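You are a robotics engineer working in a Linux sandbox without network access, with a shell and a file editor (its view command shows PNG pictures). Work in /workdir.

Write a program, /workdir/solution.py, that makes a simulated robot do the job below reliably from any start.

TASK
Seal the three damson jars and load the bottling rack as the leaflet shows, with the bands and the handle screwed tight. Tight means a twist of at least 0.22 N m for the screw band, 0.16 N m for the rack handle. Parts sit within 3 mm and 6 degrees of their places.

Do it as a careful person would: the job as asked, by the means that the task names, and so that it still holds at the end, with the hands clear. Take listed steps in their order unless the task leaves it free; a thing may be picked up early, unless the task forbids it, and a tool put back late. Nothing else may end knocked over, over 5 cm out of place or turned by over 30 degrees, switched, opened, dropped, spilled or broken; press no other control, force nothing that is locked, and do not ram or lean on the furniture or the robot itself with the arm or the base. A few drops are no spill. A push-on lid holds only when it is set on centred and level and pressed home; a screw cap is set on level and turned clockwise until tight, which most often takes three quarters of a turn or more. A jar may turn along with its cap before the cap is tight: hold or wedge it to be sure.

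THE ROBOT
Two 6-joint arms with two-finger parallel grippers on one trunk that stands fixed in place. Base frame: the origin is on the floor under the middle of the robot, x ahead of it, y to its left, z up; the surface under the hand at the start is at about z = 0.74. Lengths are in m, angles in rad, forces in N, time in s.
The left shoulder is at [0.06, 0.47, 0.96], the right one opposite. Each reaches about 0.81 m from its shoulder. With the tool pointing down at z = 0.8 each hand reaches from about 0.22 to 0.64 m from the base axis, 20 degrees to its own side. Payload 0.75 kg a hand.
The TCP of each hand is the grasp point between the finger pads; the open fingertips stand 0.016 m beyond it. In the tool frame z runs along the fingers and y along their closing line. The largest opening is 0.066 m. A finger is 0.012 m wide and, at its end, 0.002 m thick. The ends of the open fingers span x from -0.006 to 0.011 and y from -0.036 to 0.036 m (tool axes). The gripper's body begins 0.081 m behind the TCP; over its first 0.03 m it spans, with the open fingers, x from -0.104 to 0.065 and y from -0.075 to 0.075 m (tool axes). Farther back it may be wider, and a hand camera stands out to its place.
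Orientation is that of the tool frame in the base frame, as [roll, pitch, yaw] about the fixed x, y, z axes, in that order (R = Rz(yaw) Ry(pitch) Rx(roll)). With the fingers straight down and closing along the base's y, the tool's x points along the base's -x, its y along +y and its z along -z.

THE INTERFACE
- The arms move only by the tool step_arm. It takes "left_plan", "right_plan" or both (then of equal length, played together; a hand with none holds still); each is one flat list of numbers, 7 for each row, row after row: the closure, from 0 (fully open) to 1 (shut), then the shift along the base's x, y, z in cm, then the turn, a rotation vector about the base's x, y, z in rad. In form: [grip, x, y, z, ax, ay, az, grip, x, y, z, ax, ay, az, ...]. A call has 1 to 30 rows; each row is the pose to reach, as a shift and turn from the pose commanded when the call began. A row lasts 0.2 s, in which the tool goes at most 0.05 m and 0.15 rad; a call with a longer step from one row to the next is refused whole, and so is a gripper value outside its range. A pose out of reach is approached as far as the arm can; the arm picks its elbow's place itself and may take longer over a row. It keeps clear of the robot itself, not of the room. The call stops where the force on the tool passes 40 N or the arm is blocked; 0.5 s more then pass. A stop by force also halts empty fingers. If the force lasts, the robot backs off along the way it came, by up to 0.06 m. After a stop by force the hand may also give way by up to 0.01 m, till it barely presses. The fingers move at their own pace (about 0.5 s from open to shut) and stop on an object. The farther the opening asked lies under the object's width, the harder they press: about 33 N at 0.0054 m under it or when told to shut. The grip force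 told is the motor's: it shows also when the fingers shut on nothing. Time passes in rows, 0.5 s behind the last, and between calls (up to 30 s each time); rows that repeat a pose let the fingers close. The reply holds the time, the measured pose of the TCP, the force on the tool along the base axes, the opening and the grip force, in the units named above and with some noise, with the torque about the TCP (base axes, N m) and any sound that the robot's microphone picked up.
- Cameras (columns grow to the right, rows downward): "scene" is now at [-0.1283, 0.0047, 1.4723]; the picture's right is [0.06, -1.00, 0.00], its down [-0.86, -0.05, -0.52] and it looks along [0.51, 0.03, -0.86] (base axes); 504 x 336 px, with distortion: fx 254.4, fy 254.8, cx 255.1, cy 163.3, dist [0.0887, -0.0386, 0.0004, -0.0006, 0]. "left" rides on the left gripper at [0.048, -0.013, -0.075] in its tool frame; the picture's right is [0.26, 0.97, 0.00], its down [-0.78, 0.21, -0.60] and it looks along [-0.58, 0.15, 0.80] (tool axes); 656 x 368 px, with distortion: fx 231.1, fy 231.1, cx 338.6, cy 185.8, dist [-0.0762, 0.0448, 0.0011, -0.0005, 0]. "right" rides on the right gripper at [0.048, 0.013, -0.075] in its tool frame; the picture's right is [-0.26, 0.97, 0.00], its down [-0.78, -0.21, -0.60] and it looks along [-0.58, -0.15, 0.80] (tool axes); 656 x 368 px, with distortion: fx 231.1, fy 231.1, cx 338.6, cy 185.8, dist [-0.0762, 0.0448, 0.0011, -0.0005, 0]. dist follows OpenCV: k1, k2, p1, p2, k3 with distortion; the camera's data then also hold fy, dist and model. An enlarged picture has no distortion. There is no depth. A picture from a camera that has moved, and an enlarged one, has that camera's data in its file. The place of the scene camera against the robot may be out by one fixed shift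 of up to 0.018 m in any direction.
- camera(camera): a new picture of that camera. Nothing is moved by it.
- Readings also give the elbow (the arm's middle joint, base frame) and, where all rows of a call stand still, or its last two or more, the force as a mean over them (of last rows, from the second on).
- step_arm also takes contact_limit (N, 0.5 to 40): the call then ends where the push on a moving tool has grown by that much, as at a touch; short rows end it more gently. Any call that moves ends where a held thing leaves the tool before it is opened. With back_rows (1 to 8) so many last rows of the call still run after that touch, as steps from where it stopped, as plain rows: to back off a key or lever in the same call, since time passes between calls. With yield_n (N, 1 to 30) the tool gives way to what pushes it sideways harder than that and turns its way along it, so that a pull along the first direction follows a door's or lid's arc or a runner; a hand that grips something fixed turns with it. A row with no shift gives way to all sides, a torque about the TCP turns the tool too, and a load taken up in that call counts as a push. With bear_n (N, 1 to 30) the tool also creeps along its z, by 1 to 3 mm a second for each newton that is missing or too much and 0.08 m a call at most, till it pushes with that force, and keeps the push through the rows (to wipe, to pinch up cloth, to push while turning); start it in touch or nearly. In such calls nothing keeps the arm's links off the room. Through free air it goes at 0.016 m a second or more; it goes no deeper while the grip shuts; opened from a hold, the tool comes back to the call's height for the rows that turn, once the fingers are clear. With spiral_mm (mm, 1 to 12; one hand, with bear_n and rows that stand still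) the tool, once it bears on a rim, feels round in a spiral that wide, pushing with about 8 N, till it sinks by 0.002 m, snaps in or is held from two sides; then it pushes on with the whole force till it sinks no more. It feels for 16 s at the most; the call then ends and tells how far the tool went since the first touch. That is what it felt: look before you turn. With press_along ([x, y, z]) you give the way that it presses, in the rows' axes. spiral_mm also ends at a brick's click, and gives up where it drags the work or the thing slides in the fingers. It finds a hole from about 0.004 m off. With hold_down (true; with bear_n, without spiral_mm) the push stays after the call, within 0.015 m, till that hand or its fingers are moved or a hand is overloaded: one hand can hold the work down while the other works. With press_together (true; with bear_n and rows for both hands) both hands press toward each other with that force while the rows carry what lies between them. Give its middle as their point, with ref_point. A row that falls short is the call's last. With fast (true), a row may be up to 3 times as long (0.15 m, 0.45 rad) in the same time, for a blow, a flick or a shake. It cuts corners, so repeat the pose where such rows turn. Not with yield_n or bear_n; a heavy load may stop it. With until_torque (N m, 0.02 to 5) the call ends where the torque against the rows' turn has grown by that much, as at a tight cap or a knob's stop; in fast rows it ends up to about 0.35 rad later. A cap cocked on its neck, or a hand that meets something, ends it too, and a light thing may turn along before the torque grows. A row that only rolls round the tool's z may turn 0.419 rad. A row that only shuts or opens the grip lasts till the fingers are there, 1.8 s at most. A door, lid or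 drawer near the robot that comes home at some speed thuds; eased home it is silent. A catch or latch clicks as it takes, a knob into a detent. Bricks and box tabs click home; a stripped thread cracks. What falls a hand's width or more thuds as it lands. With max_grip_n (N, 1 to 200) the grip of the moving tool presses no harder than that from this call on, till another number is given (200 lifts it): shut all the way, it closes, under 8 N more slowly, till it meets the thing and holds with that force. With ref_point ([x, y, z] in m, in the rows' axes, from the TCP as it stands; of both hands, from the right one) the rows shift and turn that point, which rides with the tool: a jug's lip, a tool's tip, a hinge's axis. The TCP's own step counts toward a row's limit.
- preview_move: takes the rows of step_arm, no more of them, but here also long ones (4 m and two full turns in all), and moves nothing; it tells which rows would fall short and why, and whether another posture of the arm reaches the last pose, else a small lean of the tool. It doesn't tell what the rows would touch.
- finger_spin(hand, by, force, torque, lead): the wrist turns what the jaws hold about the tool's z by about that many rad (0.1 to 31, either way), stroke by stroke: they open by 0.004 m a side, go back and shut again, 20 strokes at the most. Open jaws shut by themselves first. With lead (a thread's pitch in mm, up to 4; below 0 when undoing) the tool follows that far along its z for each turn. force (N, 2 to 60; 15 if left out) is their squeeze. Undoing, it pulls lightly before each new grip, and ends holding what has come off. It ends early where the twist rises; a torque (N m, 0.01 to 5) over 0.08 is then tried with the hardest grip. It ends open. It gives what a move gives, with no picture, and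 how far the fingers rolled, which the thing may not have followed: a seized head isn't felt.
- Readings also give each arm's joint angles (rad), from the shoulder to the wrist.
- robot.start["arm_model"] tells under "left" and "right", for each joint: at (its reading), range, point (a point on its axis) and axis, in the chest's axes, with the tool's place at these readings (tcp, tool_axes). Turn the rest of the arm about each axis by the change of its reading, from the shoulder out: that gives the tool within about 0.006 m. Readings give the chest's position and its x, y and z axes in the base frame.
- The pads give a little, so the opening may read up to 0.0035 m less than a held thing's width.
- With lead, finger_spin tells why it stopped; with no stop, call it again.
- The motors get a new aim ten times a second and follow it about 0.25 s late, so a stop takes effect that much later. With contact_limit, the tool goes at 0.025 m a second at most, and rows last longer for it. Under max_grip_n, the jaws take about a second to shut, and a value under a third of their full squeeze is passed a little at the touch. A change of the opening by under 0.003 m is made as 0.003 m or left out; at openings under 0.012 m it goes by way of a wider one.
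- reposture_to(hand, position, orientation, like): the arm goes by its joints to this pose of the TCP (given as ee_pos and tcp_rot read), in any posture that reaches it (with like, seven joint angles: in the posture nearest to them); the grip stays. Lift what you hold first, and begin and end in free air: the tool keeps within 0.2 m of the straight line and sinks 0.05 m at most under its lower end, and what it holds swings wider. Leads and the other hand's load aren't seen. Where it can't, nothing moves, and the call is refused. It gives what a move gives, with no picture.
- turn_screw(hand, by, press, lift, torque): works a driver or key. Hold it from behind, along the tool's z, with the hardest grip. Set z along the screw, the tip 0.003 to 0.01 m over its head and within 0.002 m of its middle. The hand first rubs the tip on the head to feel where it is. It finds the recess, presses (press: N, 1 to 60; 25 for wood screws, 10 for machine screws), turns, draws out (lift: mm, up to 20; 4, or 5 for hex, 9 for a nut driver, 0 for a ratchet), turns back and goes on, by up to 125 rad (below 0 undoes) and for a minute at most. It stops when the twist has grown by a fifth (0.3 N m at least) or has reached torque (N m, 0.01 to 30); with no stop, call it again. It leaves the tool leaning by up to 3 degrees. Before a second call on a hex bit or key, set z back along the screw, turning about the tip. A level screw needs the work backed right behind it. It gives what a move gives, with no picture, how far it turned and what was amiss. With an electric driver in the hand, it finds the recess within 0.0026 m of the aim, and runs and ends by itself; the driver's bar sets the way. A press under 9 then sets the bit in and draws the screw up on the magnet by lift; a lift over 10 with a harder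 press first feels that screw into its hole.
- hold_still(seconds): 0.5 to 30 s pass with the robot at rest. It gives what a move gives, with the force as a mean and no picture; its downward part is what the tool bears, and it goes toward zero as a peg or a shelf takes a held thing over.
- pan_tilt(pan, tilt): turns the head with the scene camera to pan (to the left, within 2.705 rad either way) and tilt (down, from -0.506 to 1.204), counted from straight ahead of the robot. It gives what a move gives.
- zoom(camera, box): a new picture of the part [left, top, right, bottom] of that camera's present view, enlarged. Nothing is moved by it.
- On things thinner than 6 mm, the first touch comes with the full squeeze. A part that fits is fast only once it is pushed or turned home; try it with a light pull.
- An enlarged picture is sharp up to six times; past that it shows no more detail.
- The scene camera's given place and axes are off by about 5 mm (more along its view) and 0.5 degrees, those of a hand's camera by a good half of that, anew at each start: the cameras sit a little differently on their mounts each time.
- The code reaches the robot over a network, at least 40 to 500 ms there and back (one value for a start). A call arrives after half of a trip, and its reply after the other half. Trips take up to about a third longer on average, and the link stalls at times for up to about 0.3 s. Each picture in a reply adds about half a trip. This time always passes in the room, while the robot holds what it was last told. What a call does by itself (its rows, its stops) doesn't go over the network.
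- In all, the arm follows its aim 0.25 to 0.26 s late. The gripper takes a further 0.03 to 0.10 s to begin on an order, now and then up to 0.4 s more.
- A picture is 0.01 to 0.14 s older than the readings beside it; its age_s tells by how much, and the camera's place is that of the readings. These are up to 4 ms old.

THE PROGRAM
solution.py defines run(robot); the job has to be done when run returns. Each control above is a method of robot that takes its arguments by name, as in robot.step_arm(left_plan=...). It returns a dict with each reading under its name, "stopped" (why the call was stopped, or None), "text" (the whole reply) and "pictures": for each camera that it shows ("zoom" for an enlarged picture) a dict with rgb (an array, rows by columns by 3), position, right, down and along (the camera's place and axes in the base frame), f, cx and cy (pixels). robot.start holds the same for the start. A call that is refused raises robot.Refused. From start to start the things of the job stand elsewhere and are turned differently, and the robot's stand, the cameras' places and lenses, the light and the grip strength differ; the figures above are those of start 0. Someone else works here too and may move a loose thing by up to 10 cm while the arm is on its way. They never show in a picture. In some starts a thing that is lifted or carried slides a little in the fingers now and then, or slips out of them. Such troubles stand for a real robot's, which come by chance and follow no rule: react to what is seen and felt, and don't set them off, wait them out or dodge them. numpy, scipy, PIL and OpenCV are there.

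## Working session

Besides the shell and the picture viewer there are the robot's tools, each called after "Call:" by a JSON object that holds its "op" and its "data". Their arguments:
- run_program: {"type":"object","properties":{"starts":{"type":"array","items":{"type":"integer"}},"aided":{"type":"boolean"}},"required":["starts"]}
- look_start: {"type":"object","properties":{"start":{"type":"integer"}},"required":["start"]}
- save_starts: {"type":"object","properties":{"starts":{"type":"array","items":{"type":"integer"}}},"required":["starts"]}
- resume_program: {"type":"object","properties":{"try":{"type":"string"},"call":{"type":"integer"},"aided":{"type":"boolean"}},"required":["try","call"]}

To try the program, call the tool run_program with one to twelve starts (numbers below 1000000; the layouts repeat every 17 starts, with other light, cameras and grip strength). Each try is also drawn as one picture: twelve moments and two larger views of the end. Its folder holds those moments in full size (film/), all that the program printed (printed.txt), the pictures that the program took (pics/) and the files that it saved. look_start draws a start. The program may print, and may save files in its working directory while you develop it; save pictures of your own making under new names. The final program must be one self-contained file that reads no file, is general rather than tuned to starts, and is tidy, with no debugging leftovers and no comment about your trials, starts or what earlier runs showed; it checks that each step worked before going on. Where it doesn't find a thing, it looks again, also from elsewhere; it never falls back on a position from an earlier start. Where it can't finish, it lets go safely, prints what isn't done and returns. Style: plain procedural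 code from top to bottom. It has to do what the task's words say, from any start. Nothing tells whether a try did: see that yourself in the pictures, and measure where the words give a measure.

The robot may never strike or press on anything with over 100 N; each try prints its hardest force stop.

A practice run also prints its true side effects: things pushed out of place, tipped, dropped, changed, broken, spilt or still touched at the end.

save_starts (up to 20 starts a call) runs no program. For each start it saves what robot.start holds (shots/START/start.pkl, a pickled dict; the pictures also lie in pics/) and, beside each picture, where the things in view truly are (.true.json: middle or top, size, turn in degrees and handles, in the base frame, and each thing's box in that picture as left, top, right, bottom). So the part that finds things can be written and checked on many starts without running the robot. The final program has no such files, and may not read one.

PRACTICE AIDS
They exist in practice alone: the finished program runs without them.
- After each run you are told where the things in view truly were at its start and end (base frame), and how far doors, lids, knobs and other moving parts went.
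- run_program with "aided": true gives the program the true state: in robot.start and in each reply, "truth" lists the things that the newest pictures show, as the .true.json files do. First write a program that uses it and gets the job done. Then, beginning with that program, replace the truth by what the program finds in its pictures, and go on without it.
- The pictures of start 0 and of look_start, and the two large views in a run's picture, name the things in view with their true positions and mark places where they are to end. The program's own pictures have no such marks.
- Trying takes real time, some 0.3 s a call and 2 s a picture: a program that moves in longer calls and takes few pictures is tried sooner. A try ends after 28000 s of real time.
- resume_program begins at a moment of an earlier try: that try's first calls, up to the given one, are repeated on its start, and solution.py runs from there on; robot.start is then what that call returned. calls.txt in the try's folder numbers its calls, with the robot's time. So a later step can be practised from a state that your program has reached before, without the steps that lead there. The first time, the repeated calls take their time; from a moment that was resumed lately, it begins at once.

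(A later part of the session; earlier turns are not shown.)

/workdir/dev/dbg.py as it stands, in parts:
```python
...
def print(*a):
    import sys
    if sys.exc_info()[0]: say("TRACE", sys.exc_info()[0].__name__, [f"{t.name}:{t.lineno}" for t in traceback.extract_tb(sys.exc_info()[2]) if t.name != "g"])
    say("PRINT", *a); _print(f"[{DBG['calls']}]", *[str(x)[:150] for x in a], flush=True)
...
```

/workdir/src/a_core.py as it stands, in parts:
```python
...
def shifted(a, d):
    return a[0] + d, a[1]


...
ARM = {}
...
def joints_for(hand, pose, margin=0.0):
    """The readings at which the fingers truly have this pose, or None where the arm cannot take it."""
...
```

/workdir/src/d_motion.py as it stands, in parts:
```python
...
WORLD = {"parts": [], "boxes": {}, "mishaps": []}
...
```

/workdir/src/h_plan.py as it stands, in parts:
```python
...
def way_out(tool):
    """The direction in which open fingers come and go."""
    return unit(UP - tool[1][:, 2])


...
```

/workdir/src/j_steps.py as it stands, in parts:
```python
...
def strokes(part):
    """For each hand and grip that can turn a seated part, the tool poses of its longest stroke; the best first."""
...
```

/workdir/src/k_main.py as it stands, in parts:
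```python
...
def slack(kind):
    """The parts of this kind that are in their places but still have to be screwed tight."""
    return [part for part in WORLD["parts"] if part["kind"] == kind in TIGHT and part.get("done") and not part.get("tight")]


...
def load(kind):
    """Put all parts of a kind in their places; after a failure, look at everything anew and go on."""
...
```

```bash
cd /workdir && ls runs/036_start125 runs/036_start133 | tr '\n' ' '; echo; awk -F'[][]' '$2>=470 && $2<=740' runs/036_start125/debug.txt | grep -v "twist\|cand\|SHOWS" | cut -c1-170 | head -90
```

```text
runs/036_start125: calls.txt debug.txt film film.png log.pkl pics printed.txt snap_1107.pkl snap_1130.pkl snap_1153.pkl snap_1177.pkl snap_1197.pkl snap_123.pkl snap_1315.pkl snap_1338.pkl snap_1361.pkl snap_1385.pkl snap_1403.pkl snap_1436.pkl snap_1460.pkl snap_147.pkl snap_175.pkl snap_197.pkl snap_218.pkl snap_242.pkl snap_255.pkl snap_275.pkl snap_298.pkl snap_328.pkl snap_349.pkl snap_384.pkl snap_415.pkl snap_435.pkl snap_456.pkl snap_479.pkl snap_500.pkl snap_524.pkl snap_545.pkl snap_571.pkl snap_607.pkl snap_631.pkl snap_655.pkl snap_679.pkl snap_703.pkl snap_727.pkl snap_748.pkl snap_770.pkl snap_793.pkl snap_822.pkl snap_901.pkl snap_922.pkl snap_946.pkl snap_96.pkl snap_983.pkl snap_end.pkl solution.py  runs/036_start133: calls.txt debug.txt film film.png log.pkl pics printed.txt snap_102.pkl snap_1037.pkl snap_1078.pkl snap_1103.pkl snap_1124.pkl snap_1160.pkl snap_128.pkl snap_157.pkl snap_179.pkl snap_207.pkl snap_231.pkl snap_256.pkl snap_282.pkl snap_308.pkl snap_326.pkl snap_361.pkl snap_540.pkl snap_566.pkl snap_584.pkl snap_601.pkl snap_626.pkl snap_645.pkl snap_670.pkl snap_694.pkl snap_711.pkl snap_747.pkl snap_763.pkl snap_797.pkl snap_817.pkl snap_842.pkl snap_909.pkl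 snap_982.pkl snap_end.pkl solution.py 
[470] gripped band [466, 45, 833] tilt 1 err [1.2, 0.9, -1.4] t0 width 0.0586 force 31.1 off [-0.6  1.6 -3.4] moved [ 0.1 -0.1  0.2]
[479] RAN 172 False
[479] snap 479
[479] STROKE left 0 172
[482]   fit v84 band good 0.76 n 157 motion [ 0.8 -1.2 -2.4 20.8  1.9 -0.3] at [467.   44.  830.2]
[484]   fit v85 band good 0.84 n 197 motion [ 0.1 -0.1 -0.   5.9  6.2 -0.1] at [467.1  43.9 830.2]
[493] gripped band [467, 44, 830] tilt 1 err [2.1, -1.4, -1.8] t1 width 0.0577 force 31.3 off [ 0.6 -0.3  2.4] moved [-0.9 -0.2 -1.7]
[500] RAN 120 False
[500] snap 500
[500] STROKE left 0 135
[500] WRENCH left 0 toward 1.03
[503]   fit v86 band good 0.86 n 137 motion [-0.6 -2.1 -0.8 16.4 -5.2 -0.3] at [466.5  41.8 829.4]
[503] TRACE RuntimeError ['load:2288', 'screw:2229', 'tighten:2207', 'grasp:1823', 'reach_round:1809', 'reachable:590']
[503] PRINT Trying again: the left arm cannot reach there.
[504] SURVEY True
[522]   fit v87 rack good 0.79 n 432 motion [-0.   0.   0.6 -0.4  0.1 -4.4] at [397.6  43.5 757.6]
[522]   fit v87 handle good 0.77 n 127 motion [  1.5  -2.   -0.  -12.  -12.5   4.2] at [ 561.9 -215.1  766.4]
[522]   fit v87 band good 0.50 n 101 motion [ -0.6   2.3  -0.1 -18.   13.6   0. ] at [409.9 386.3 751.2]
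[522]   fit v87 band good 0.56 n 93 motion [  0.1  -0.1  -0.1 -20.5  18.2   0. ] at [529.7 388.6 751.3]
[522]   fit v87 thermometer good 0.50 n 92 motion [ 7.5 -0.8  0.   0.1  8.2 -7.4] at [516.7 -86.4 764. ]
[522] surveyed, missing {'band': 1}
[524]   fit v88 rack good 0.89 n 216 motion [ 0.3  0.1  2.  -1.7 -1.5  0.1] at [398.   43.5 759. ]
[524]   fit v88 band good 0.89 n 168 motion [ 3.1 -2.  -8.4  5.8 -2.8 -0.2] at [467.2  42.3 829.7]
[524] SITS True band [ 3.1 -2.  -8.4] tilt 0.4 band:[467, 40, 831] y-144 t0 jar:[467, 40, 790] y-175 t0
[524] searched, missing {}
[524] snap 524
[524] STROKE left 12 172
[527]   fit v89 band good 0.85 n 144 motion [ -0.8   2.2  -0.1 -20.6   2.7  -0. ] at [466.4  44.5 829.6]
[529]   fit v90 band good 0.89 n 206 motion [-0.5  0.2  0.5  2.9 -3.   0. ] at [465.9  44.7 830.1]
[536] gripped band [466, 45, 830] tilt 1 err [0.9, 2.4, -2.9] t0 width 0.0583 force 30.2 off [-0.2  0.8 -1.1] moved [ 0.1 -0.5  2. ]
[545] RAN 172 False
[545] snap 545
[545] STROKE left 0 330
[549]   fit v91 band good 0.71 n 154 motion [ -2.2   0.1  -0.5 -12.4  -1.    0.1] at [463.6  44.8 829.5]
[551]   fit v92 band good 0.68 n 207 motion [-0.2  0.5  0.5  5.1  2.6  0. ] at [463.4  45.3 830. ]
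[557] gripped band [463, 45, 830] tilt 1 err [-1.5, 1.0, -1.0] t0 width 0.0577 force 31.5 off [-0.2  0.   0.8] moved [-0.3 -0.3 -2.5]
[571] RAN 330 False
[571] snap 571
[571] STROKE left 0 330
[575]   fit v93 band good 0.81 n 157 motion [ 0.5 -0.1 -0.7 -8.4 -6.7  0.2] at [463.9  45.2 829.3]
[577]   fit v94 band good 0.68 n 196 motion [-0.6  0.5  1.1 -2.6 11.1 -0.3] at [463.4  45.7 830.3]
[580] gripped band [463, 46, 830] tilt 2 err [-1.6, 0.4, -1.7] t0 width 0.0583 force 30.5 off [-0.   0.4  0.5] moved [-0.5 -0.3  0.6]
[586] TRACE RuntimeError ['load:2288', 'screw:2226', 'run_down:2172', 'let_go:1916', 'glide:608', 'line_to:604', 'reachable:590']
[586] PRINT Trying again: the left arm cannot reach there.
[587] SURVEY True
[605]   fit v95 rack good 0.79 n 431 motion [-0.3  0.1  0.6 -0.5  0.1 -4.3] at [397.7  43.6 757.6]
[605]   fit v95 handle good 0.75 n 127 motion [  1.5  -2.   -0.  -12.  -12.5   4.1] at [ 562.  -215.1  766.4]
[605]   fit v95 band good 0.50 n 101 motion [ -0.6   2.2  -0.1 -19.4  12.7   0. ] at [409.8 386.2 751.2]
[605]   fit v95 band good 0.55 n 93 motion [  0.1  -0.1  -0.1 -19.   20.1   0. ] at [529.7 388.6 751.3]
[605]   fit v95 thermometer good 0.56 n 94 motion [-1.1 -0.7 -0.1  0.  -7.7 -2.5] at [508.1 -86.3 763.9]
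[605] surveyed, missing {'band': 1}
[607]   fit v96 rack good 0.89 n 238 motion [-0.   0.   2.1  0.  -1.   1.3] at [398.   43.5 759.1]
[607]   fit v96 band good 0.87 n 159 motion [ 2.2 -1.  -8.3  4.2  3.7 -0.5] at [466.3  43.3 829.8]
[607] SITS True band [ 2.2 -0.9 -8.3] tilt 0.3 band:[466, 41, 831] y-49 t0 jar:[466, 41, 790] y-79 t0
[607] searched, missing {}
[607] snap 607
[607] STROKE left 0 135
[610]   fit v97 band good 0.86 n 144 motion [-0.5 -0.2 -0.6 20.2  2.5 -0.2] at [465.8  43.1 829.3]
[610] TRACE RuntimeError ['load:2288', 'screw:2226', 'run_down:2163', 'grasp:1823', 'reach_round:1809', 'reachable:590']
[610] PRINT Trying again: the left arm cannot reach there.
[611] SURVEY True
[629]   fit v98 rack good 0.78 n 431 motion [-0.3  0.1  0.6 -0.5 -0.  -5.7] at [397.7  43.6 757.6]
[629]   fit v98 handle good 0.77 n 127 motion [  1.5  -2.   -0.  -11.6 -12.4   4.8] at [ 561.9 -215.1  766.4]
[629]   fit v98 band good 0.52 n 101 motion [ 0.3  0.4 -0.1 -5.5 20.3  0. ] at [410.7 384.4 751.2]
[629]   fit v98 band good 0.57 n 93 motion [  0.1  -0.1  -0.1 -21.8  18.    0. ] at [529.7 388.6 751.3]
[629]   fit v98 thermometer good 0.55 n 94 motion [-1.  -0.7 -0.  -0.1 -3.4  2.6] at [508.2 -86.3 764. ]
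[629] surveyed, missing {'band': 1}
[631]   fit v99 rack good 0.89 n 252 motion [-0.2  0.2  1.9  0.9 -2.1  1.2] at [397.7  43.7 758.9]
[631]   fit v99 band good 0.86 n 155 motion [ 2.4 -0.9 -8.3  7.5 -1.5  0. ] at [466.2  43.5 829.8]
[631] SITS True band [ 2.4 -0.9 -8.3] tilt 0.4 band:[466, 41, 831] y-49 t0 jar:[466, 41, 790] y-79 t0
[631] searched, missing {}
[631] snap 631
[631] STROKE left 0 142
[634]   fit v100 band good 0.85 n 148 motion [-0.2 -0.6 -0.2 14.7  8.5 -0. ] at [466.   42.9 829.6]
[634] TRACE RuntimeError ['load:2288', 'screw:2226', 'run_down:2163', 'grasp:1823', 'reach_round:1809', 'reachable:590']
[634] PRINT Trying again: the left arm cannot reach there.
[635] SURVEY True
[653]   fit v101 rack good 0.78 n 433 motion [-0.1 -0.1  0.6 -0.4  0.  -7. ] at [397.7  43.6 757.6]
[653]   fit v101 handle good 0.76 n 127 motion [  1.4  -2.   -0.  -11.4 -11.8   3.9] at [ 561.9 -215.1  766.4]
[653]   fit v101 band good 0.51 n 101 motion [ -0.5   2.3  -0.1 -19.5  13.9   0. ] at [409.9 386.3 751.2]
[653]   fit v101 band good 0.55 n 93 motion [  0.2  -0.1  -0.1 -18.9  18.6   0. ] at [529.7 388.6 751.3]
[653]   fit v101 thermometer good 0.57 n 94 motion [-0.8 -0.6 -0.  -0.  -4.4  2.2] at [508.4 -86.3 764. ]
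[653] surveyed, missing {'band': 1}
[655]   fit v102 rack good 0.88 n 248 motion [ 0.   0.1  2.2  1.  -1.1 -0.2] at [397.8  43.7 759.2]
[655]   fit v102 band good 0.88 n 156 motion [ 2.3 -1.  -8.3  9.   0.4 -0. ] at [466.2  43.5 829.9]
[655] SITS True band [ 2.3 -0.9 -8.3] tilt 0.5 band:[466, 41, 831] y-49 t0 jar:[466, 41, 790] y-79 t0
[655] searched, missing {}
[655] snap 655
[655] STROKE left 0 142
[658]   fit v103 band good 0.87 n 148 motion [-0.6 -0.4 -0.2 14.   5.8 -0.1] at [465.6  43.1 829.7]
```

```bash
cd /workdir && cat > tmp/r1.py <<'E'
exec(open('/workdir/dev/vis.py').read())
for run,sn in (('036_start125',607),('036_start125',500),('036_start133',601),('036_start133',817),('036_start133',711)):
    a,w,_=pickle.load(open(f'runs/{run}/snap_{sn}.pkl','rb')); ARM.update(a); WORLD.update(w)
    part=slack('band')[0]
    for hand,grip,tools in strokes(part)[:4]:
        print(run,sn,hand,round(np.degrees(grip['lean'])),len(tools))
        for t in (tools[0],tools[len(tools)//2],tools[-1]):
            print('   ',joints_for(hand,t),joints_for(hand,shifted(t,0.035*way_out(t)),-1),joints_for(hand,shifted(t,0.06*way_out(t)),-1))
E
python3 tmp/r1.py
```

```text
036_start125 607 left 0 19
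    [ 0.8   1.06  0.56  0.04  1.5  -0.5 ] [ 0.8   1.06  0.44  0.04  1.62 -0.5 ] None
    [ 0.8   1.04  0.6   0.04  1.48 -1.67] [ 0.8   1.04  0.49  0.04  1.59 -1.67] [ 0.8   1.08  0.33  0.04  1.71 -1.67]
    [ 0.8   1.04  0.6   0.04  1.48 -2.86] [ 0.8   1.03  0.5   0.04  1.59 -2.86] [ 0.8   1.06  0.35  0.04  1.71 -2.86]
036_start125 607 left 12 24
    [ 0.87  1.04  0.62 -0.17  1.46  1.56] [ 0.88  1.02  0.53 -0.17  1.56  1.54] [ 0.88  1.04  0.41 -0.17  1.66  1.52]
    [ 0.79  0.82  1.04  0.06  1.05 -0.12] [ 0.79  0.77  1.02  0.06  1.12 -0.12] [ 0.79  0.73  0.99  0.06  1.18 -0.12]
    [ 0.73  1.05  0.59  0.25  1.48 -1.63] [ 0.72  1.04  0.49  0.25  1.59 -1.61] [ 0.72  1.08  0.33  0.25  1.71 -1.59]
036_start125 607 left 24 24
    [ 0.94  1.05  0.64 -0.38  1.46  1.65] [ 0.95  1.03  0.56 -0.38  1.55  1.63] [ 0.96  1.04  0.47 -0.38  1.63  1.6 ]
    [ 0.78  0.69  1.33  0.11  0.68 -0.17] [ 0.78  0.62  1.34  0.11  0.74 -0.16] [ 0.78  0.57  1.34  0.11  0.79 -0.16]
    [ 0.66  1.09  0.56  0.46  1.52 -1.71] [ 0.65  1.09  0.45  0.46  1.63 -1.68] None
036_start125 607 left 35 23
    [ 1.    1.08  0.63 -0.57  1.48  1.74] [ 1.02  1.06  0.56 -0.57  1.57  1.7 ] [ 1.03  1.07  0.48 -0.57  1.65  1.66]
    [ 0.81  0.62  1.54 -0.02  0.35  0.08] [ 0.81  0.53  1.57 -0.01  0.4   0.08] [ 0.81  0.47  1.59 -0.01  0.45  0.07]
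    [ 0.6   1.03  0.74  0.66  1.41 -1.72] [ 0.58  1.    0.69  0.65  1.49 -1.69] [ 0.57  0.99  0.63  0.65  1.55 -1.66]
036_start125 500 left 0 19
    [ 0.8   1.06  0.56  0.04  1.5  -0.5 ] [ 0.8   1.06  0.44  0.04  1.62 -0.5 ] None
    [ 0.8   1.04  0.6   0.04  1.48 -1.68] [ 0.8   1.04  0.49  0.04  1.59 -1.68] [ 0.8   1.08  0.32  0.04  1.72 -1.68]
    [ 0.8   1.04  0.6   0.04  1.48 -2.86] [ 0.8   1.03  0.5   0.04  1.59 -2.86] [ 0.8   1.06  0.35  0.04  1.71 -2.86]
036_start125 500 left 12 24
    [ 0.87  1.04  0.62 -0.17  1.46  1.55] [ 0.88  1.02  0.53 -0.17  1.56  1.54] [ 0.88  1.04  0.41 -0.17  1.66  1.52]
    [ 0.79  0.82  1.04  0.06  1.05 -0.12] [ 0.79  0.77  1.02  0.06  1.13 -0.12] [ 0.79  0.73  0.99  0.06  1.18 -0.12]
    [ 0.73  1.05  0.59  0.25  1.49 -1.63] [ 0.72  1.04  0.49  0.25  1.6  -1.62] [ 0.72  1.09  0.32  0.25  1.72 -1.59]
036_start125 500 left 24 24
    [ 0.94  1.05  0.64 -0.38  1.46  1.65] [ 0.95  1.03  0.57 -0.38  1.55  1.62] [ 0.96  1.03  0.47 -0.38  1.63  1.6 ]
    [ 0.78  0.69  1.33  0.11  0.68 -0.17] [ 0.78  0.62  1.34  0.11  0.75 -0.16] [ 0.78  0.57  1.34  0.11  0.79 -0.16]
    [ 0.66  1.09  0.56  0.46  1.52 -1.71] [ 0.65  1.09  0.44  0.46  1.64 -1.68] None
036_start125 500 left 35 23
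    [ 1.    1.08  0.64 -0.57  1.48  1.73] [ 1.02  1.06  0.57 -0.57  1.57  1.7 ] [ 1.03  1.07  0.48 -0.57  1.64  1.66]
    [ 0.81  0.62  1.54 -0.02  0.35  0.08] [ 0.81  0.53  1.57 -0.01  0.41  0.07] [ 0.81  0.47  1.59 -0.01  0.45  0.07]
    [ 0.6   1.03  0.73  0.66  1.41 -1.72] [ 0.58  1.    0.68  0.65  1.49 -1.69] [ 0.57  0.99  0.62  0.65  1.56 -1.66]
036_start133 601 left 24 18
    [ 0.86  1.1   0.52 -0.37  1.33  1.33] [ 0.87  1.06  0.47 -0.37  1.41  1.31] [ 0.88  1.07  0.39 -0.37  1.49  1.28]
    [ 0.73  0.81  1.08  0.07  0.77 -0.06] [ 0.72  0.74  1.1   0.07  0.83 -0.05] [ 0.72  0.69  1.1   0.07  0.87 -0.05]
    [ 0.61  1.08  0.56  0.43  1.31 -1.25] [ 0.6   1.04  0.52  0.43  1.39 -1.23] [ 0.59  1.03  0.45  0.43  1.46 -1.21]
036_start133 601 left 12 10
    [ 0.77  1.07  0.54 -0.09  1.3   0.68] [ 0.78  1.03  0.49 -0.09  1.39  0.68] [ 0.78  1.03  0.41 -0.09  1.47  0.67]
    [ 0.73  1.    0.66  0.05  1.2  -0.03] [ 0.73  0.96  0.63  0.05  1.28 -0.03] [ 0.73  0.94  0.59  0.05  1.34 -0.03]
    [ 0.7   1.06  0.55  0.16  1.3  -0.6 ] [ 0.69  1.03  0.5   0.16  1.38 -0.6 ] [ 0.69  1.03  0.42  0.15  1.46 -0.59]
036_start133 601 left 35 19
    [ 0.91  1.04  0.71 -0.59  1.22  1.49] [ 0.93  0.98  0.69 -0.58  1.28  1.46] [ 0.94  0.96  0.67 -0.57  1.33  1.44]
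    [ 0.72  0.72  1.33  0.12  0.42 -0.11] [ 0.72  0.63  1.37  0.11  0.47 -0.1 ] [ 0.72  0.57  1.39  0.11  0.51 -0.1 ]
    [ 0.55  1.13  0.52  0.64  1.36 -1.47] [ 0.53  1.1   0.48  0.64  1.43 -1.44] [ 0.52  1.09  0.41  0.64  1.5  -1.41]
036_start133 601 right 35 7
    [ 0.76  1.09  0.6   0.3   0.89 -0.55] [ 0.76  0.99  0.69  0.31  0.91 -0.55] [ 0.75  0.92  0.73  0.3   0.93 -0.55]
    [ 0.84  1.03  0.71 -0.04  0.78  0.06] [ 0.84  0.93  0.79 -0.04  0.8   0.06] [ 0.84  0.87  0.83 -0.04  0.82  0.06]
    [ 0.91  1.14  0.5  -0.34  0.98  0.62] [ 0.92  1.03  0.6  -0.34  0.99  0.63] [ 0.93  0.97  0.64 -0.34  1.01  0.63]
036_start133 817 left 24 18
    [ 0.86  1.11  0.51 -0.37  1.33  1.33] [ 0.87  1.07  0.46 -0.37  1.41  1.31] [ 0.88  1.07  0.38 -0.37  1.49  1.28]
    [ 0.72  0.82  1.08  0.07  0.76 -0.06] [ 0.72  0.75  1.1   0.07  0.82 -0.05] [ 0.72  0.7   1.1   0.07  0.86 -0.05]
    [ 0.61  1.09  0.55  0.43  1.31 -1.25] [ 0.6   1.05  0.51  0.43  1.39 -1.23] [ 0.59  1.04  0.44  0.43  1.46 -1.21]
036_start133 817 left 12 10
    [ 0.77  1.08  0.53 -0.09  1.3   0.68] [ 0.77  1.04  0.48 -0.09  1.38  0.68] [ 0.78  1.04  0.4  -0.09  1.46  0.67]
    [ 0.73  1.02  0.65  0.05  1.2  -0.03] [ 0.73  0.97  0.63  0.05  1.27 -0.03] [ 0.73  0.95  0.59  0.05  1.34 -0.03]
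    [ 0.69  1.07  0.54  0.16  1.3  -0.6 ] [ 0.69  1.04  0.49  0.16  1.38 -0.6 ] [ 0.69  1.03  0.42  0.16  1.46 -0.59]
036_start133 817 left 35 19
    [ 0.91  1.05  0.7  -0.59  1.21  1.49] [ 0.93  0.99  0.69 -0.58  1.27  1.46] [ 0.94  0.96  0.66 -0.57  1.32  1.44]
    [ 0.72  0.73  1.33  0.12  0.42 -0.11] [ 0.72  0.64  1.37  0.12  0.47 -0.1 ] [ 0.72  0.58  1.39  0.11  0.51 -0.1 ]
    [ 0.55  1.15  0.5   0.64  1.36 -1.47] [ 0.53  1.11  0.47  0.64  1.43 -1.44] [ 0.52  1.1   0.4   0.64  1.5  -1.41]
036_start133 817 right 35 7
    [ 0.76  1.1   0.6   0.31  0.89 -0.55] [ 0.75  0.99  0.69  0.31  0.9  -0.55] [ 0.75  0.93  0.73  0.31  0.93 -0.55]
    [ 0.84  1.04  0.71 -0.04  0.78  0.06] [ 0.84  0.94  0.79 -0.04  0.79  0.06] [ 0.84  0.88  0.83 -0.03  0.82  0.06]
    [ 0.91  1.15  0.5  -0.34  0.98  0.62] [ 0.92  1.04  0.6  -0.34  0.98  0.63] [ 0.93  0.97  0.64 -0.34  1.    0.63]
036_start133 711 left 24 18
    [ 0.86  1.1   0.51 -0.37  1.33  1.33] [ 0.87  1.07  0.46 -0.37  1.41  1.31] [ 0.88  1.07  0.38 -0.37  1.49  1.28]
    [ 0.73  0.82  1.08  0.07  0.77 -0.05] [ 0.73  0.74  1.1   0.07  0.82 -0.05] [ 0.72  0.7   1.1   0.07  0.87 -0.05]
    [ 0.61  1.09  0.55  0.43  1.31 -1.25] [ 0.6   1.05  0.51  0.43  1.38 -1.23] [ 0.59  1.04  0.45  0.43  1.45 -1.21]
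036_start133 711 left 12 10
    [ 0.77  1.07  0.54 -0.09  1.3   0.69] [ 0.78  1.04  0.48 -0.09  1.39  0.68] [ 0.78  1.04  0.4  -0.09  1.47  0.67]
    [ 0.73  1.01  0.66  0.05  1.2  -0.03] [ 0.73  0.97  0.63  0.05  1.28 -0.03] [ 0.73  0.94  0.59  0.05  1.34 -0.03]
    [ 0.7   1.07  0.54  0.16  1.3  -0.6 ] [ 0.69  1.04  0.49  0.16  1.38 -0.6 ] [ 0.69  1.03  0.42  0.15  1.46 -0.59]
036_start133 711 left 35 19
    [ 0.92  1.04  0.7  -0.59  1.21  1.49] [ 0.93  0.99  0.69 -0.58  1.28  1.46] [ 0.94  0.96  0.66 -0.57  1.33  1.44]
    [ 0.72  0.72  1.33  0.12  0.42 -0.11] [ 0.72  0.64  1.37  0.11  0.47 -0.1 ] [ 0.72  0.58  1.39  0.11  0.51 -0.09]
    [ 0.55  1.14  0.51  0.64  1.36 -1.47] [ 0.53  1.1   0.47  0.64  1.43 -1.44] [ 0.52  1.1   0.41  0.64  1.49 -1.41]
036_start133 711 right 35 7
    [ 0.76  1.09  0.61  0.31  0.88 -0.55] [ 0.75  0.99  0.7   0.31  0.9  -0.55] [ 0.75  0.92  0.74  0.31  0.92 -0.55]
    [ 0.84  1.03  0.72 -0.04  0.77  0.06] [ 0.84  0.93  0.8  -0.04  0.79  0.06] [ 0.84  0.87  0.84 -0.04  0.81  0.06]
    [ 0.91  1.13  0.52 -0.34  0.97  0.63] [ 0.92  1.03  0.61 -0.34  0.98  0.63] [ 0.93  0.97  0.65 -0.34  1.    0.63]
```

```bash
cd /workdir && awk -F'[][]' '$2>=361 && $2<=602' runs/036_start133/debug.txt | grep -v "twist\|cand\|SHOWS\|fit v" | cut -c1-150 | head -110
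```

```text
[361] SITS True lid [1.  0.  0.3] tilt 0.5 lid:[532, 48, 836] y150 t0 jar:[533, 48, 790] y-22 t0
[361] snap 361
[361] PLAN band [641, 65, 751] tilt 0 err [0.9, -0.2, 0.3] t0 left lean 55 w 0.06 -> 2
[371] gripped band [640, 65, 754] tilt 1 err [-0.6, -0.6, 1.6] t0 width 0.0575 force 30.6 off [0.7 0.8 0.5] moved [-0.2 -0.1  0.3]
[377]   settled 0.8 [-0.1  0.3 -0.9]
[377]   over [ 0.7 -0.1 21.1]
[378]   over [-1.2  0.5 11.6]
[379]   over [ 2.  -2.1  7.3]
[386]   settled 0.8 [-0.2 -0.1  0.4]
[386]   over [ 0.5 -0.5 22.4]
[387]   over [-0.6 -0.2 17.8]
[388]   over [-1.3 -0.3 15.1]
[393]   settled 0.8 [-0.1  0.3 -0.5]
[393]   over [ 1.9 -0.1 21.5]
[394]   over [ 1.4 -0.4 17.6]
[395]   over [ 1.2 -0.7 17.2]
[401]   settled 1.0 [-0.1  0.2  0.8]
[401]   over [ 0.7  1.1 22.8]
[402]   over [-0.3  0.7 18.1]
[403]   over [-1.6  0.7 12.5]
[404]   over [ 0.9 -0.9  7.2]
[414]   settled 0.6 [ 0.2  0.1 -0.3]
[414]   over [-0.4 -0.3 21.7]
[415]   over [-0.7  0.1 17.7]
[416]   over [-0.7 -0.1 17.4]
[421]   settled 0.4 [-0.1  0.   0.1]
[421]   over [ 0.6 -1.7 22.1]
[422]   over [-1.3 -0.5 11.9]
[423]   over [ 1.1 -3.   4.2]
[431]   settled 0.8 [0.1 0.3 0.2]
[431]   over [ 3.2 -0.1 22.2]
[432]   over [ 2.6 -0.6 18.1]
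[433]   over [ 2.2 -1.  17.8]
[450]   settled 1.3 [-0.  -0.5  0.9]
[450]   over [ 2.4  0.8 22.9]
[451]   over [ 1.9  0.5 18.1]
[452]   over [ 1.7  0.1 17.9]
[457]   settled 1.0 [-0.1  0.4 -1.1]
[457]   over [ 0.7  2.4 20.9]
[458]   over [ 0.5  1.8 18.2]
[459]   over [ 0.6  1.5 18.2]
[473]   settled 0.9 [-0.3 -0.  -0.2]
[473]   over [-1.3  1.3 21.8]
[474]   over [-1.4  1.1 17.7]
[475]   over [-1.1  0.4 17.7]
[482]   settled 0.5 [ 0.   0.2 -0.2]
[482]   over [-1.7 -0.2 21.8]
[483]   over [-2.  -0.1 17.7]
[484]   over [-1.5 -1.1 17.4]
[492]   settled 1.0 [ 0.2 -0.4  0.6]
[492]   over [-0.7 -2.5 22.6]
[493]   over [-1.8 -2.1 17.2]
[494]   over [-1.9 -2.6 17.1]
[501]   settled 0.7 [-0.1  0.3 -0.7]
[501]   over [ 0.7 -2.5 21.3]
[502]   over [-1.  -1.2  9.5]
[503]   over [ 0.9 -2.7  3.7]
[511]   settled 0.7 [0.2 0.1 0.6]
[511]   over [ 2.6 -2.  22.6]
[512]   over [ 2.4 -2.3 18.1]
[513]   over [ 2.  -2.3 17.8]
[514] TRACE RuntimeError ['load:2290', 'make_move:2261', 'put_in:2098']
[514] PRINT Trying again: the band does not go into its place.
[523] SURVEY True
[540] surveyed, missing {}
[540] searched, missing {}
[540] snap 540
[540] PLAN band [330, 241, 752] tilt 0 err [-2.7, 0.6, 1.2] t0 left lean 24 w 0.06 -> 2
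[548] gripped band [331, 243, 752] tilt 2 err [-3.5, 2.3, -0.3] t0 width 0.0575 force 31.0 off [ 0.3 -0.4  0.9] moved [ 0.1 -0.1  0.3]
[558]   settled 0.6 [-0.2  0.1 -0.8]
[558]   over [ 0.4 -0.4 21.2]
[559]   over [-0.5  0.1 15.9]
[560]   over [-0.7  1.2 12.2]
[561]   over [ 1.8 -1.9  2.8]
[566] SITS True band [ 2.2 -2.2 -1.9] tilt 0.9 band:[532, 46, 836] y-58 t0 jar:[532, 46, 790] y-19 t0
[566] snap 566
[566] STROKE left 24 120
[577] gripped band [526, 49, 836] tilt 1 err [1.9, 1.3, -0.7] t0 width 0.0581 force 31.1 off [1.  0.2 0.7] moved [ 0.1 -0.2 -0.3]
[584] RAN 120 False
[584] snap 584
[584] STROKE left 24 120
[594] gripped band [524, 50, 835] tilt 1 err [2.3, 0.8, 0.4] t0 width 0.0578 force 31.0 off [ 0.4  0.7 -0.6] moved [-1.1 -0.5  0.6]
[601] RAN 120 False
[601] snap 601
[601] STROKE left 24 127
```

```bash
cd /workdir && cat tmp/q3.py; for r in 124 125 129 132 134 135; do echo == $r; grep "PLAN\|  over\|SITS" runs/036_start$r/debug.txt | awk '/PLAN/{if(l)print l; l=$3" "$(NF-6)" "$(NF-4)" ->"$NF" :"; n=0} /over/{gsub(/[][]/," "); l=l" "$NF} /SITS/{l=l" "$3} END{print l}' | cut -c1-200; done
```

```text
# q3.py RUN from to : calls with true tool pose
exec(open('/workdir/dev/vis.py').read())
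L=loadlog(findrun(sys.argv[1])); useworld(L); log=[l for l in L['log'] if int(sys.argv[2])<=l['n']<=int(sys.argv[3])+1]
for a,b in zip(log,log[1:]):
  for h in SIDE:
    if h+'_plan' in a['args']:
        q=a['arm'][h]['q']; aim=b['arm'][h]['aim']; p,R=tool_pose(h,q); r=a['r']
        print(a['n'],h[0],len(a['args'][h+'_plan'])//7,(p*1e3).round(1),'z',R[:,2].round(2),'lag',((aim-q)*1e3).round(0),'F',r[h+'_wrist_force'],'w',r[h+'_gripper_width'],r[h+'_grasp_force'], r['stopped'] or '')
== 124
jar left 24 ->2 : 26.7 16.5 0.7 True
jar left 0 ->1 : 28. 20.7 19.4 0.3 True
jar left 0 ->0 : 27.2 18.9 0.3 True
ring right 35 ->2 : False True
ring right 24 ->1 : True
ring right 45 ->0 : True
lid left 24 ->2 : 10.2 2. 0.1 True
lid right 24 ->1 : 10.8 4.9 5. 10.9 3.4 3. 11.3 4.5 4.2 4.1 11.5 5.2 5.3 11.7 0.8 -0.6 True
lid left 12 ->0 : 10. 1.2 0.2 True
band left 12 ->2 : 22.8 15. 9.4 22.3 18.3 18.7 21.1 14.9 3.7 21. 14.8 3.6 21.9 14.4 3.4 23.7 12.6 3.8 21.2 14. 12. 22. 14. 12.2 22.6 14.7 13.9 21.9 14.3 -0.2 True True
band left 0 ->1 : 21.9 14.7 0.2 True True
band left 0 ->0 : 22.3 14.2 -1.3 True True
handle -> -60., ->1.])) :
handle left 20 ->3 : 15.2 5.7 0. True True
thermometer , array([-1. ->0.2])) :
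thermometer left 35 ->3 : 90.8 81.1 -0.1 True
== 125
jar left 24 ->2 :
jar left 35 ->2 : 27.4 19.4 1.5 True
jar left 12 ->1 : 27.5 19.5 0.9 True
jar left 0 ->0 : 26.9 19. -0.4 True
ring right 12 ->1 : True
ring right 35 ->0 : False True
thermometer -80. 761. ->0.])) :
ring right 35 ->2 : True
lid right 35 ->2 : 9.8 1.9 1.2 True
lid right 12 ->1 : 10.6 2. 0.2 True
lid right 24 ->0 : 11. 5.3 3.3 1.2 True
band left 24 ->2 : 22.8 16. 14.5 0.3 True True True True True True True True True
band left 12 ->1 : 21. 16.8 15.2 22.3 15.3 15.4 13.1 5.2 22.1 15.5 15.5 15.4 22.8 15.1 15.2 15.8 22.7 15.5 15.6 15.7 22.1 12.9 -0.7 True True
band left 0 ->0 : 22.3 14.4 2.7 21.1 14.7 5.7 22.1 12.9 12.1 22.5 15.5 13.9 4.6 22.2 15.4 13.9 6.6 22.3 13.8 13. 22.9 13.4 12.3 22.3 13.2 11.8 22.2 14. 3. 21.4 13.5 -2.3 True True
handle -> 220., ->1.])) :
handle left 10 ->3 : 15.4 11.1 10.9 15.5 11. 10.9 16.2 10.7 10.7 15.2 10.9 10.7 14.2 11.1 6.9 0.9 True True
thermometer -72.9, array([-0. ->0.2])) :
thermometer right 35 ->3 : 89.8 80.7 -0.5 True
== 129
jar left 12 ->2 : 28.2 19.2 0.5 True
jar left 0 ->1 : 26.2 19.9 0.3 True
jar left 0 ->0 : 26.7 19.3 0. True
ring left 12 ->2 : True
ring right 24 ->1 : True
ring left 35 ->0 : False True
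lid right 45 ->2 : 12.1 1.7 2.2 True
lid right 24 ->1 : 10.7 4.3 1.5 -0.1 True
lid left 12 ->0 : 10.6 1. 0.2 True
band left 12 ->2 : 23.1 16. 15.2 15. -1.2 True True
band left 0 ->1 : 21.9 14.6 3.5 21.7 14.3 3.2 22.4 14.8 2. True True
band left 0 ->0 : 22.5 15.1 14.6 -1.9 True True
handle -> 0., ->1.])) :
handle left 20 ->3 : 15.4 8.4 7.4 -0.8 True True
thermometer 352.9, array([0. ->0.2])) :
thermometer left 35 ->3 : 89.4 83. 78.5 -1.1 True
== 132
jar left 35 ->2 : 27.1 17. 0.8 True
jar left 12 ->0 : 26.6 19.7 1. True
jar left 24 ->1 :
jar left 35 ->1 : 27.9 17.6 1. True
ring right 12 ->2 : True
ring right 35 ->0 : True
ring right 0 ->1 : True
lid right 24 ->2 : 11.2 2.9 0.6 True
lid right 35 ->0 : 10.1 3.4 1. True
lid right 0 ->1 : 10.3 1.2 1.2 True
band left 45 ->2 :
band left 35 ->2 : 21.7 14.3 5.3 23.1 15.4 13.9 2.8 True True
band left 12 ->0 : 22.4 14.8 -1.6 True True
band left 24 ->1 : 22.5 13. -1.3 True True
handle 424.5, , ->0.])) :
handle (array([ -220., ->1.])) :
handle right 10 ->3 : 14.4 9.8 9.9 14.5 7.6 0.2 True True
thermometer (array([ -307.4, ->0.2])) :
thermometer right 35 ->3 : 91.8 83.6 79.8 -0.2 True
== 134
jar left 12 ->1 : 27.3 19.8 0.1 True
jar left 0 ->0 : 27.1 23.3 19.2 1.6 True
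jar left 0 ->2 : 27.3 19.6 0.2 True
ring right 24 ->1 : True
ring right 12 ->0 : True
handle 310. -214.5, ->0.])) :
ring left 24 ->2 : True
lid right 24 ->1 : 11. 0.8 0.4 True
lid right 12 ->0 : 11.6 2.7 -0.2 True
lid left 24 ->2 : 10.6 4.4 3.1 -0.2 True
band left 12 ->1 : 22.3 15.2 13.9 10.3 21.4 14. -1.8 True True
band left 0 ->0 : 20.3 14.6 9.6 22.6 13.6 8. 21.5 14.6 4. 22.5 17. 16.7 22.8 15. -0.1 True True
band left 0 ->2 : 21.5 14.2 7.3 21.4 13.9 7.1 21.8 14.1 -1.4 True True
handle -> 420., ->1.])) :
handle left 0 ->3 : 15.1 11.1 11. 14.5 11.3 11.6 15. 11.7 11.5 15.2 7.6 0.3 True True
thermometer 352.9, array([0. ->0.2])) :
thermometer left 35 ->3 : 90.2 79.9 -0.4 True
== 135
jar left 12 ->2 : 27. 17. 0.5 True
jar left 0 ->1 : 26.4 18.6 0.5 True
jar left 0 ->0 : 26.7 18.3 0.2 True
ring right 35 ->2 : True
ring right 12 ->1 : True
ring right 35 ->0 : True
lid right 35 ->2 : 11.1 6.8 6.6 9.7 4.9 2.5 1.1 True
lid right 12 ->1 : 11.2 0.1 -0.9 True
lid left 24 ->0 : 10.8 2.6 0.1 True
band left 12 ->2 : 22.5 14.7 0.4 True True
band left 12 ->1 : 22.3 15.4 15.4 15.5 21.2 12.8 3.7 22.5 14.8 1.2 True True
band left 0 ->0 : 21.7 12. -1.3 True True
handle -> 300., ->1.])) :
handle left 0 ->3 : 15. 10.8 10.7 15.2 10.7 10.8 15.2 10.7 10.7 15.4 10.9 11. 14.5 10. 4.2 -0.2 True True
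thermometer right 35 ->3 : 90.9 84.6 82.6 0.9 True
```

```bash
cd /workdir && for r in 124 125 134; do echo == $r; awk '/PLAN band/{on=1} /STROKE/{on=0} on' runs/036_start$r/debug.txt | grep "PLAN\|  over\|SITS\|settled" | sed 's/  over//; s/  */ /g' | awk '/PLAN/{print l; l=""; print $3,$(NF-6),$(NF-4),$NF; next} /settled/{print l; l=$1; next} {$1=""; l=l" "$0} END{print l}' | cut -c1-200; done
```

```text
== 124

band left 12 2

[425]  [ 1.1 -1.2 22.8]  [ 0.1 -0. 15. ]  [ 3. -4. 9.4]
[435]  [ 1.1 -1. 22.3]  [ 0. 0.2 18.3]  [-0.5 0.3 18.7]
[443]  [ 2. -0.4 21.1]  [ 1.3 0.2 14.9]  [ 1. -1.4 3.7]
[456]  [ 0.5 1. 21. ]  [-1. 2.5 14.8]  [ 0. -1.1 3.6]
[464]  [-0.7 -0.4 21.9]  [-1.7 1.1 14.4]  [0.4 0.1 3.4]
[478]  [ 0.7 -2.3 23.7]  [-0.9 -0.8 12.6]  [ 0.6 -1. 3.8]
[485]  [ 2.7 -0.5 21.2]  [ 2.2 0.2 14. ]  [ 2.9 -2.7 12. ]
[499]  [ 2.5 0.6 22. ]  [ 1.6 1.5 14. ]  [ 2.7 -2.2 12.2]
[510]  [ 0.6 1.9 22.6]  [-0.2 2.8 14.7]  [ 0.9 -2. 13.9]
[523]  [-0.8 0.9 21.9]  [-1.3 2. 14.3]  [-0.8 1.2 -0.2]  SITS True band [ 0.2 -1.2 -2.4] tilt 0.8 band:[438, 80, 836] y66 t0 jar:[438, 80, 790] y93 t0
band left 0 1

[611]  [ 0.4 -1.1 21.9]  [-0.7 0.3 14.7]  [ 1.4 -1.3 0.2]  SITS True band [ 1.8 0.3 -1.3] tilt 1.0 band:[325, 76, 836] y-52 t0 jar:[325, 76, 790] y-132 t0
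band left 0 0

[705]  [ 1.2 -1.1 22.3]  [-0.3 0.2 14.2]  [ 0.5 -1.4 -1.3]  SITS True band [ 0.8 -0.7 -1.2] tilt 1.0 band:[377, 177, 836] y-113 t0 jar:[377, 177, 790] y146 t0
== 125

band left 24 2

[407]  [ 0.9 -1.1 22.8]  [ 0.1 -0.3 16. ]  [ 0.2 -1. 14.5]  [ 0.2 -0.7 0.3]  SITS True band [ 2.9 -0.7 -1.8] tilt 1.0 band:[467, 40, 836] y120 t0 jar:[467, 40, 790] y-16 t0
band left 12 1

[843]  [ 0.4 -1. 21. ]  [-0.4 0.5 16.8]  [-0.2 0.6 15.2]
[853]  [ 0.7 -1. 22.3]  [-0. -0. 15.3]  [ 0.2 -0.8 15.4]  [ 0.3 -0.2 13.1]  [ 0.8 -1.9 5.2]
[863]  [ 1.7 -0.9 22.1]  [ 1.4 -0.2 15.5]  [ 1.2 -0.6 15.5]  [ 1.3 -0.6 15.4]
[873]  [ 0.8 0.4 22.8]  [-0. 0.7 15.1]  [ 0.6 -0.1 15.2]  [ 0.1 0.5 15.8]
[885]  [-0.7 -0.9 22.7]  [-1.7 0.5 15.5]  [-1.8 0.5 15.6]  [-1. 0.2 15.7]
[894]  [ 0.3 -2.3 22.1]  [-0.4 -0.6 12.9]  [-0. -3.1 -0.7]  SITS True band [ 1.2 -2.4 -1.9] tilt 0.9 band:[367, -18, 836] y-3 t0 jar:[367, -18, 790] y-27 t0
band left 0 0

[1005]  [ 0.4 -0.7 22.3]  [-1. 1.1 14.4]  [ 0.2 -2. 2.7]
[1013]  [ 0.8 -0.8 21.1]  [ 0.2 1.6 14.7]  [ 3.1 -1.3 5.7]
[1024]  [ 1.8 -1.3 22.1]  [ 0.3 1.9 12.9]  [ 4.9 -1.4 12.1]
[1036]  [ 0.9 -0.1 22.5]  [ 0.1 2.4 15.5]  [ 0.3 3. 13.9]  [3.4 0.3 4.6]
[1054]  [-0.5 -0.6 22.2]  [-2.3 0.2 15.4]  [-3. 0.2 13.9]  [-2.2 -1.5 6.6]
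[1064]  [ 0.9 -2.3 22.3]  [-1.4 -1. 13.8]  [ 0.5 -3.3 13. ]
[1071]  [ 3.3 -0.9 22.9]  [ 0.7 0.7 13.4]  [ 1.7 -0.9 12.3]
[1079]  [ 2.7 1.4 22.3]  [ 0.8 2.5 13.2]  [ 1.5 0.2 11.8]
[1091]  [ 1.4 1.9 22.2]  [-0.5 2.8 14. ]  [-0.6 0.4 3. ]
[1100]  [-0.6 1.2 21.4]  [-2.7 2.8 13.5]  [-2.3 2. -2.3]  SITS True band [-0.4 -1.1 -2.1] tilt 1.1 band:[368, 98, 836] y56 t0 jar:[368, 98, 790] y157 t0
== 134

band left 12 1

[381]  [ 0.7 -1. 22.3]  [-0.3 -0.3 15.2]  [-0.5 0.2 13.9]  [ 3.3 -4.8 10.3]
[403]  [ 0.4 -1.1 21.4]  [ 0.2 0.1 14. ]  [ 0.2 -0.4 -1.8]  SITS True band [ 2.3 -1.4 -2.2] tilt 0.6 band:[389, 69, 836] y-149 t0 jar:[389, 69, 790] y-62 t0
band left 0 0

[490]  [ 0.3 -0.7 20.3]  [-0.7 -0. 14.6]  [ 1.7 -2.9 9.6]
[501]  [ 0.7 -1.4 22.6]  [-0.6 0. 13.6]  [ 1.9 -2.8 8. ]
[508]  [ 1.7 -0.9 21.5]  [ 1. 0.2 14.6]  [ 2.4 -1.3 4. ]
[519]  [ 0.8 -0. 22.5]  [ 0.1 0.7 17. ]  [ 0.5 0.6 16.7]
[527]  [-0.9 -1.3 22.8]  [-1.7 0.6 15. ]  [-0.8 -1.6 -0.1]  SITS True band [ 1.5 -1.2 -1.5] tilt 1.4 band:[274, 70, 836] y177 t0 jar:[274, 70, 790] y-124 t0
band left 0 2

[624]  [ 1.1 -1.1 21.5]  [-0.6 0.5 14.2]  [ 3.3 -2. 7.3]
[632]  [ 0.8 -1.2 21.4]  [-0.7 -0. 13.9]  [ 1.6 -2.5 7.1]
[640]  [ 2. -0.8 21.8]  [ 0.4 0.3 14.1]  [ 0.9 0. -1.4]  SITS True band [ 0.8 -0.9 -2.3] tilt 0.8 band:[332, 169, 836] y60 t0 jar:[332, 169, 790] y167 t0
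```

```bash
cd /workdir && cat tmp/s8.py; python3 tmp/s8.py 036_start121 104 119 | cut -c1-330
```

```text
exec(open('/workdir/dev/vis.py').read())
L=loadlog(findrun(sys.argv[1])); useworld(L); log=L['log']; h='left'
np.set_printoptions(precision=0,suppress=True,linewidth=220)
for a,b in zip(log[int(sys.argv[2])-2:],log[int(sys.argv[2])-1:int(sys.argv[3])]):
    q=b['arm'][h]['q']; q0=a['arm'][h]['q']
    s=''
    if b['name']=='step_arm' and h+'_plan' in b['args']:
        P=np.array(b['args'][h+'_plan']).reshape(-1,7); s0=forward(h,b['arm'][h]['aim'])
        aims=[inverse(h,(s0[0]+r[1:4]/100,turn(r[4:])@s0[1])) for r in P]
        s=str(np.array([1e3*(q0[1]-x[1]) if x is not None else np.nan for x in aims])[:14])
    print(b['n'],b['name'][:4],'t',b['r'].get('t'),'q1 %.0f q2 %.0f'%(q[1]*1e3,q[2]*1e3),'lever %.3f'%gravity_levers(q)[1],s,'STOP' if b['r'].get('stopped') else '')
104 step t 223.1 q1 996 q2 872 lever 0.405 [   3.  -60. -118. -118.  -91.] 
105 zoom t None q1 996 q2 872 lever 0.405  
106 step t 226.0 q1 1007 q2 859 lever 0.407 [  0. -10. -10.  17.] 
107 step t 228.3 q1 1086 q2 759 lever 0.414 [  8. -14. -32. -49. -68. -68. -40.] 
108 step t 230.0 q1 1086 q2 750 lever 0.414 [30. 30. 30. 30.] 
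109 step t 231.8 q1 1086 q2 757 lever 0.414 [30. 30. 30. 30.] 
110 step t 233.9 q1 1086 q2 754 lever 0.414 [30. 30. 30. 30. 30.] 
111 step t 237.2 q1 1084 q2 735 lever 0.414 [ 63.  74.  82.  93. 101. 110. 118. 125. 126. 126.  95.] STOP
112 repo t 238.3 q1 1085 q2 735 lever 0.414  
113 step t 241.4 q1 1084 q2 688 lever 0.415 [ 63.  74.  81.  92. 100. 108. 122. 123. 123.  92.] 
114 repo t 242.5 q1 1084 q2 688 lever 0.416  
115 step t 245.4 q1 1082 q2 647 lever 0.416 [ 63.  73.  80.  89. 102. 113. 114. 114.  83.] 
116 repo t 246.6 q1 1082 q2 646 lever 0.416  
117 step t 249.4 q1 1082 q2 572 lever 0.418 [ 63.  73.  78.  85.  96. 104. 104. 104.  73.] 
118 step t 255.9 q1 1073 q2 686 lever 0.415 [ 66.  82.  93. 103. 113. 123. 133. 143. 153. 163. 163. 171. 180. 187.] STOP
119 repo t 257.0 q1 1073 q2 685 lever 0.415  
```

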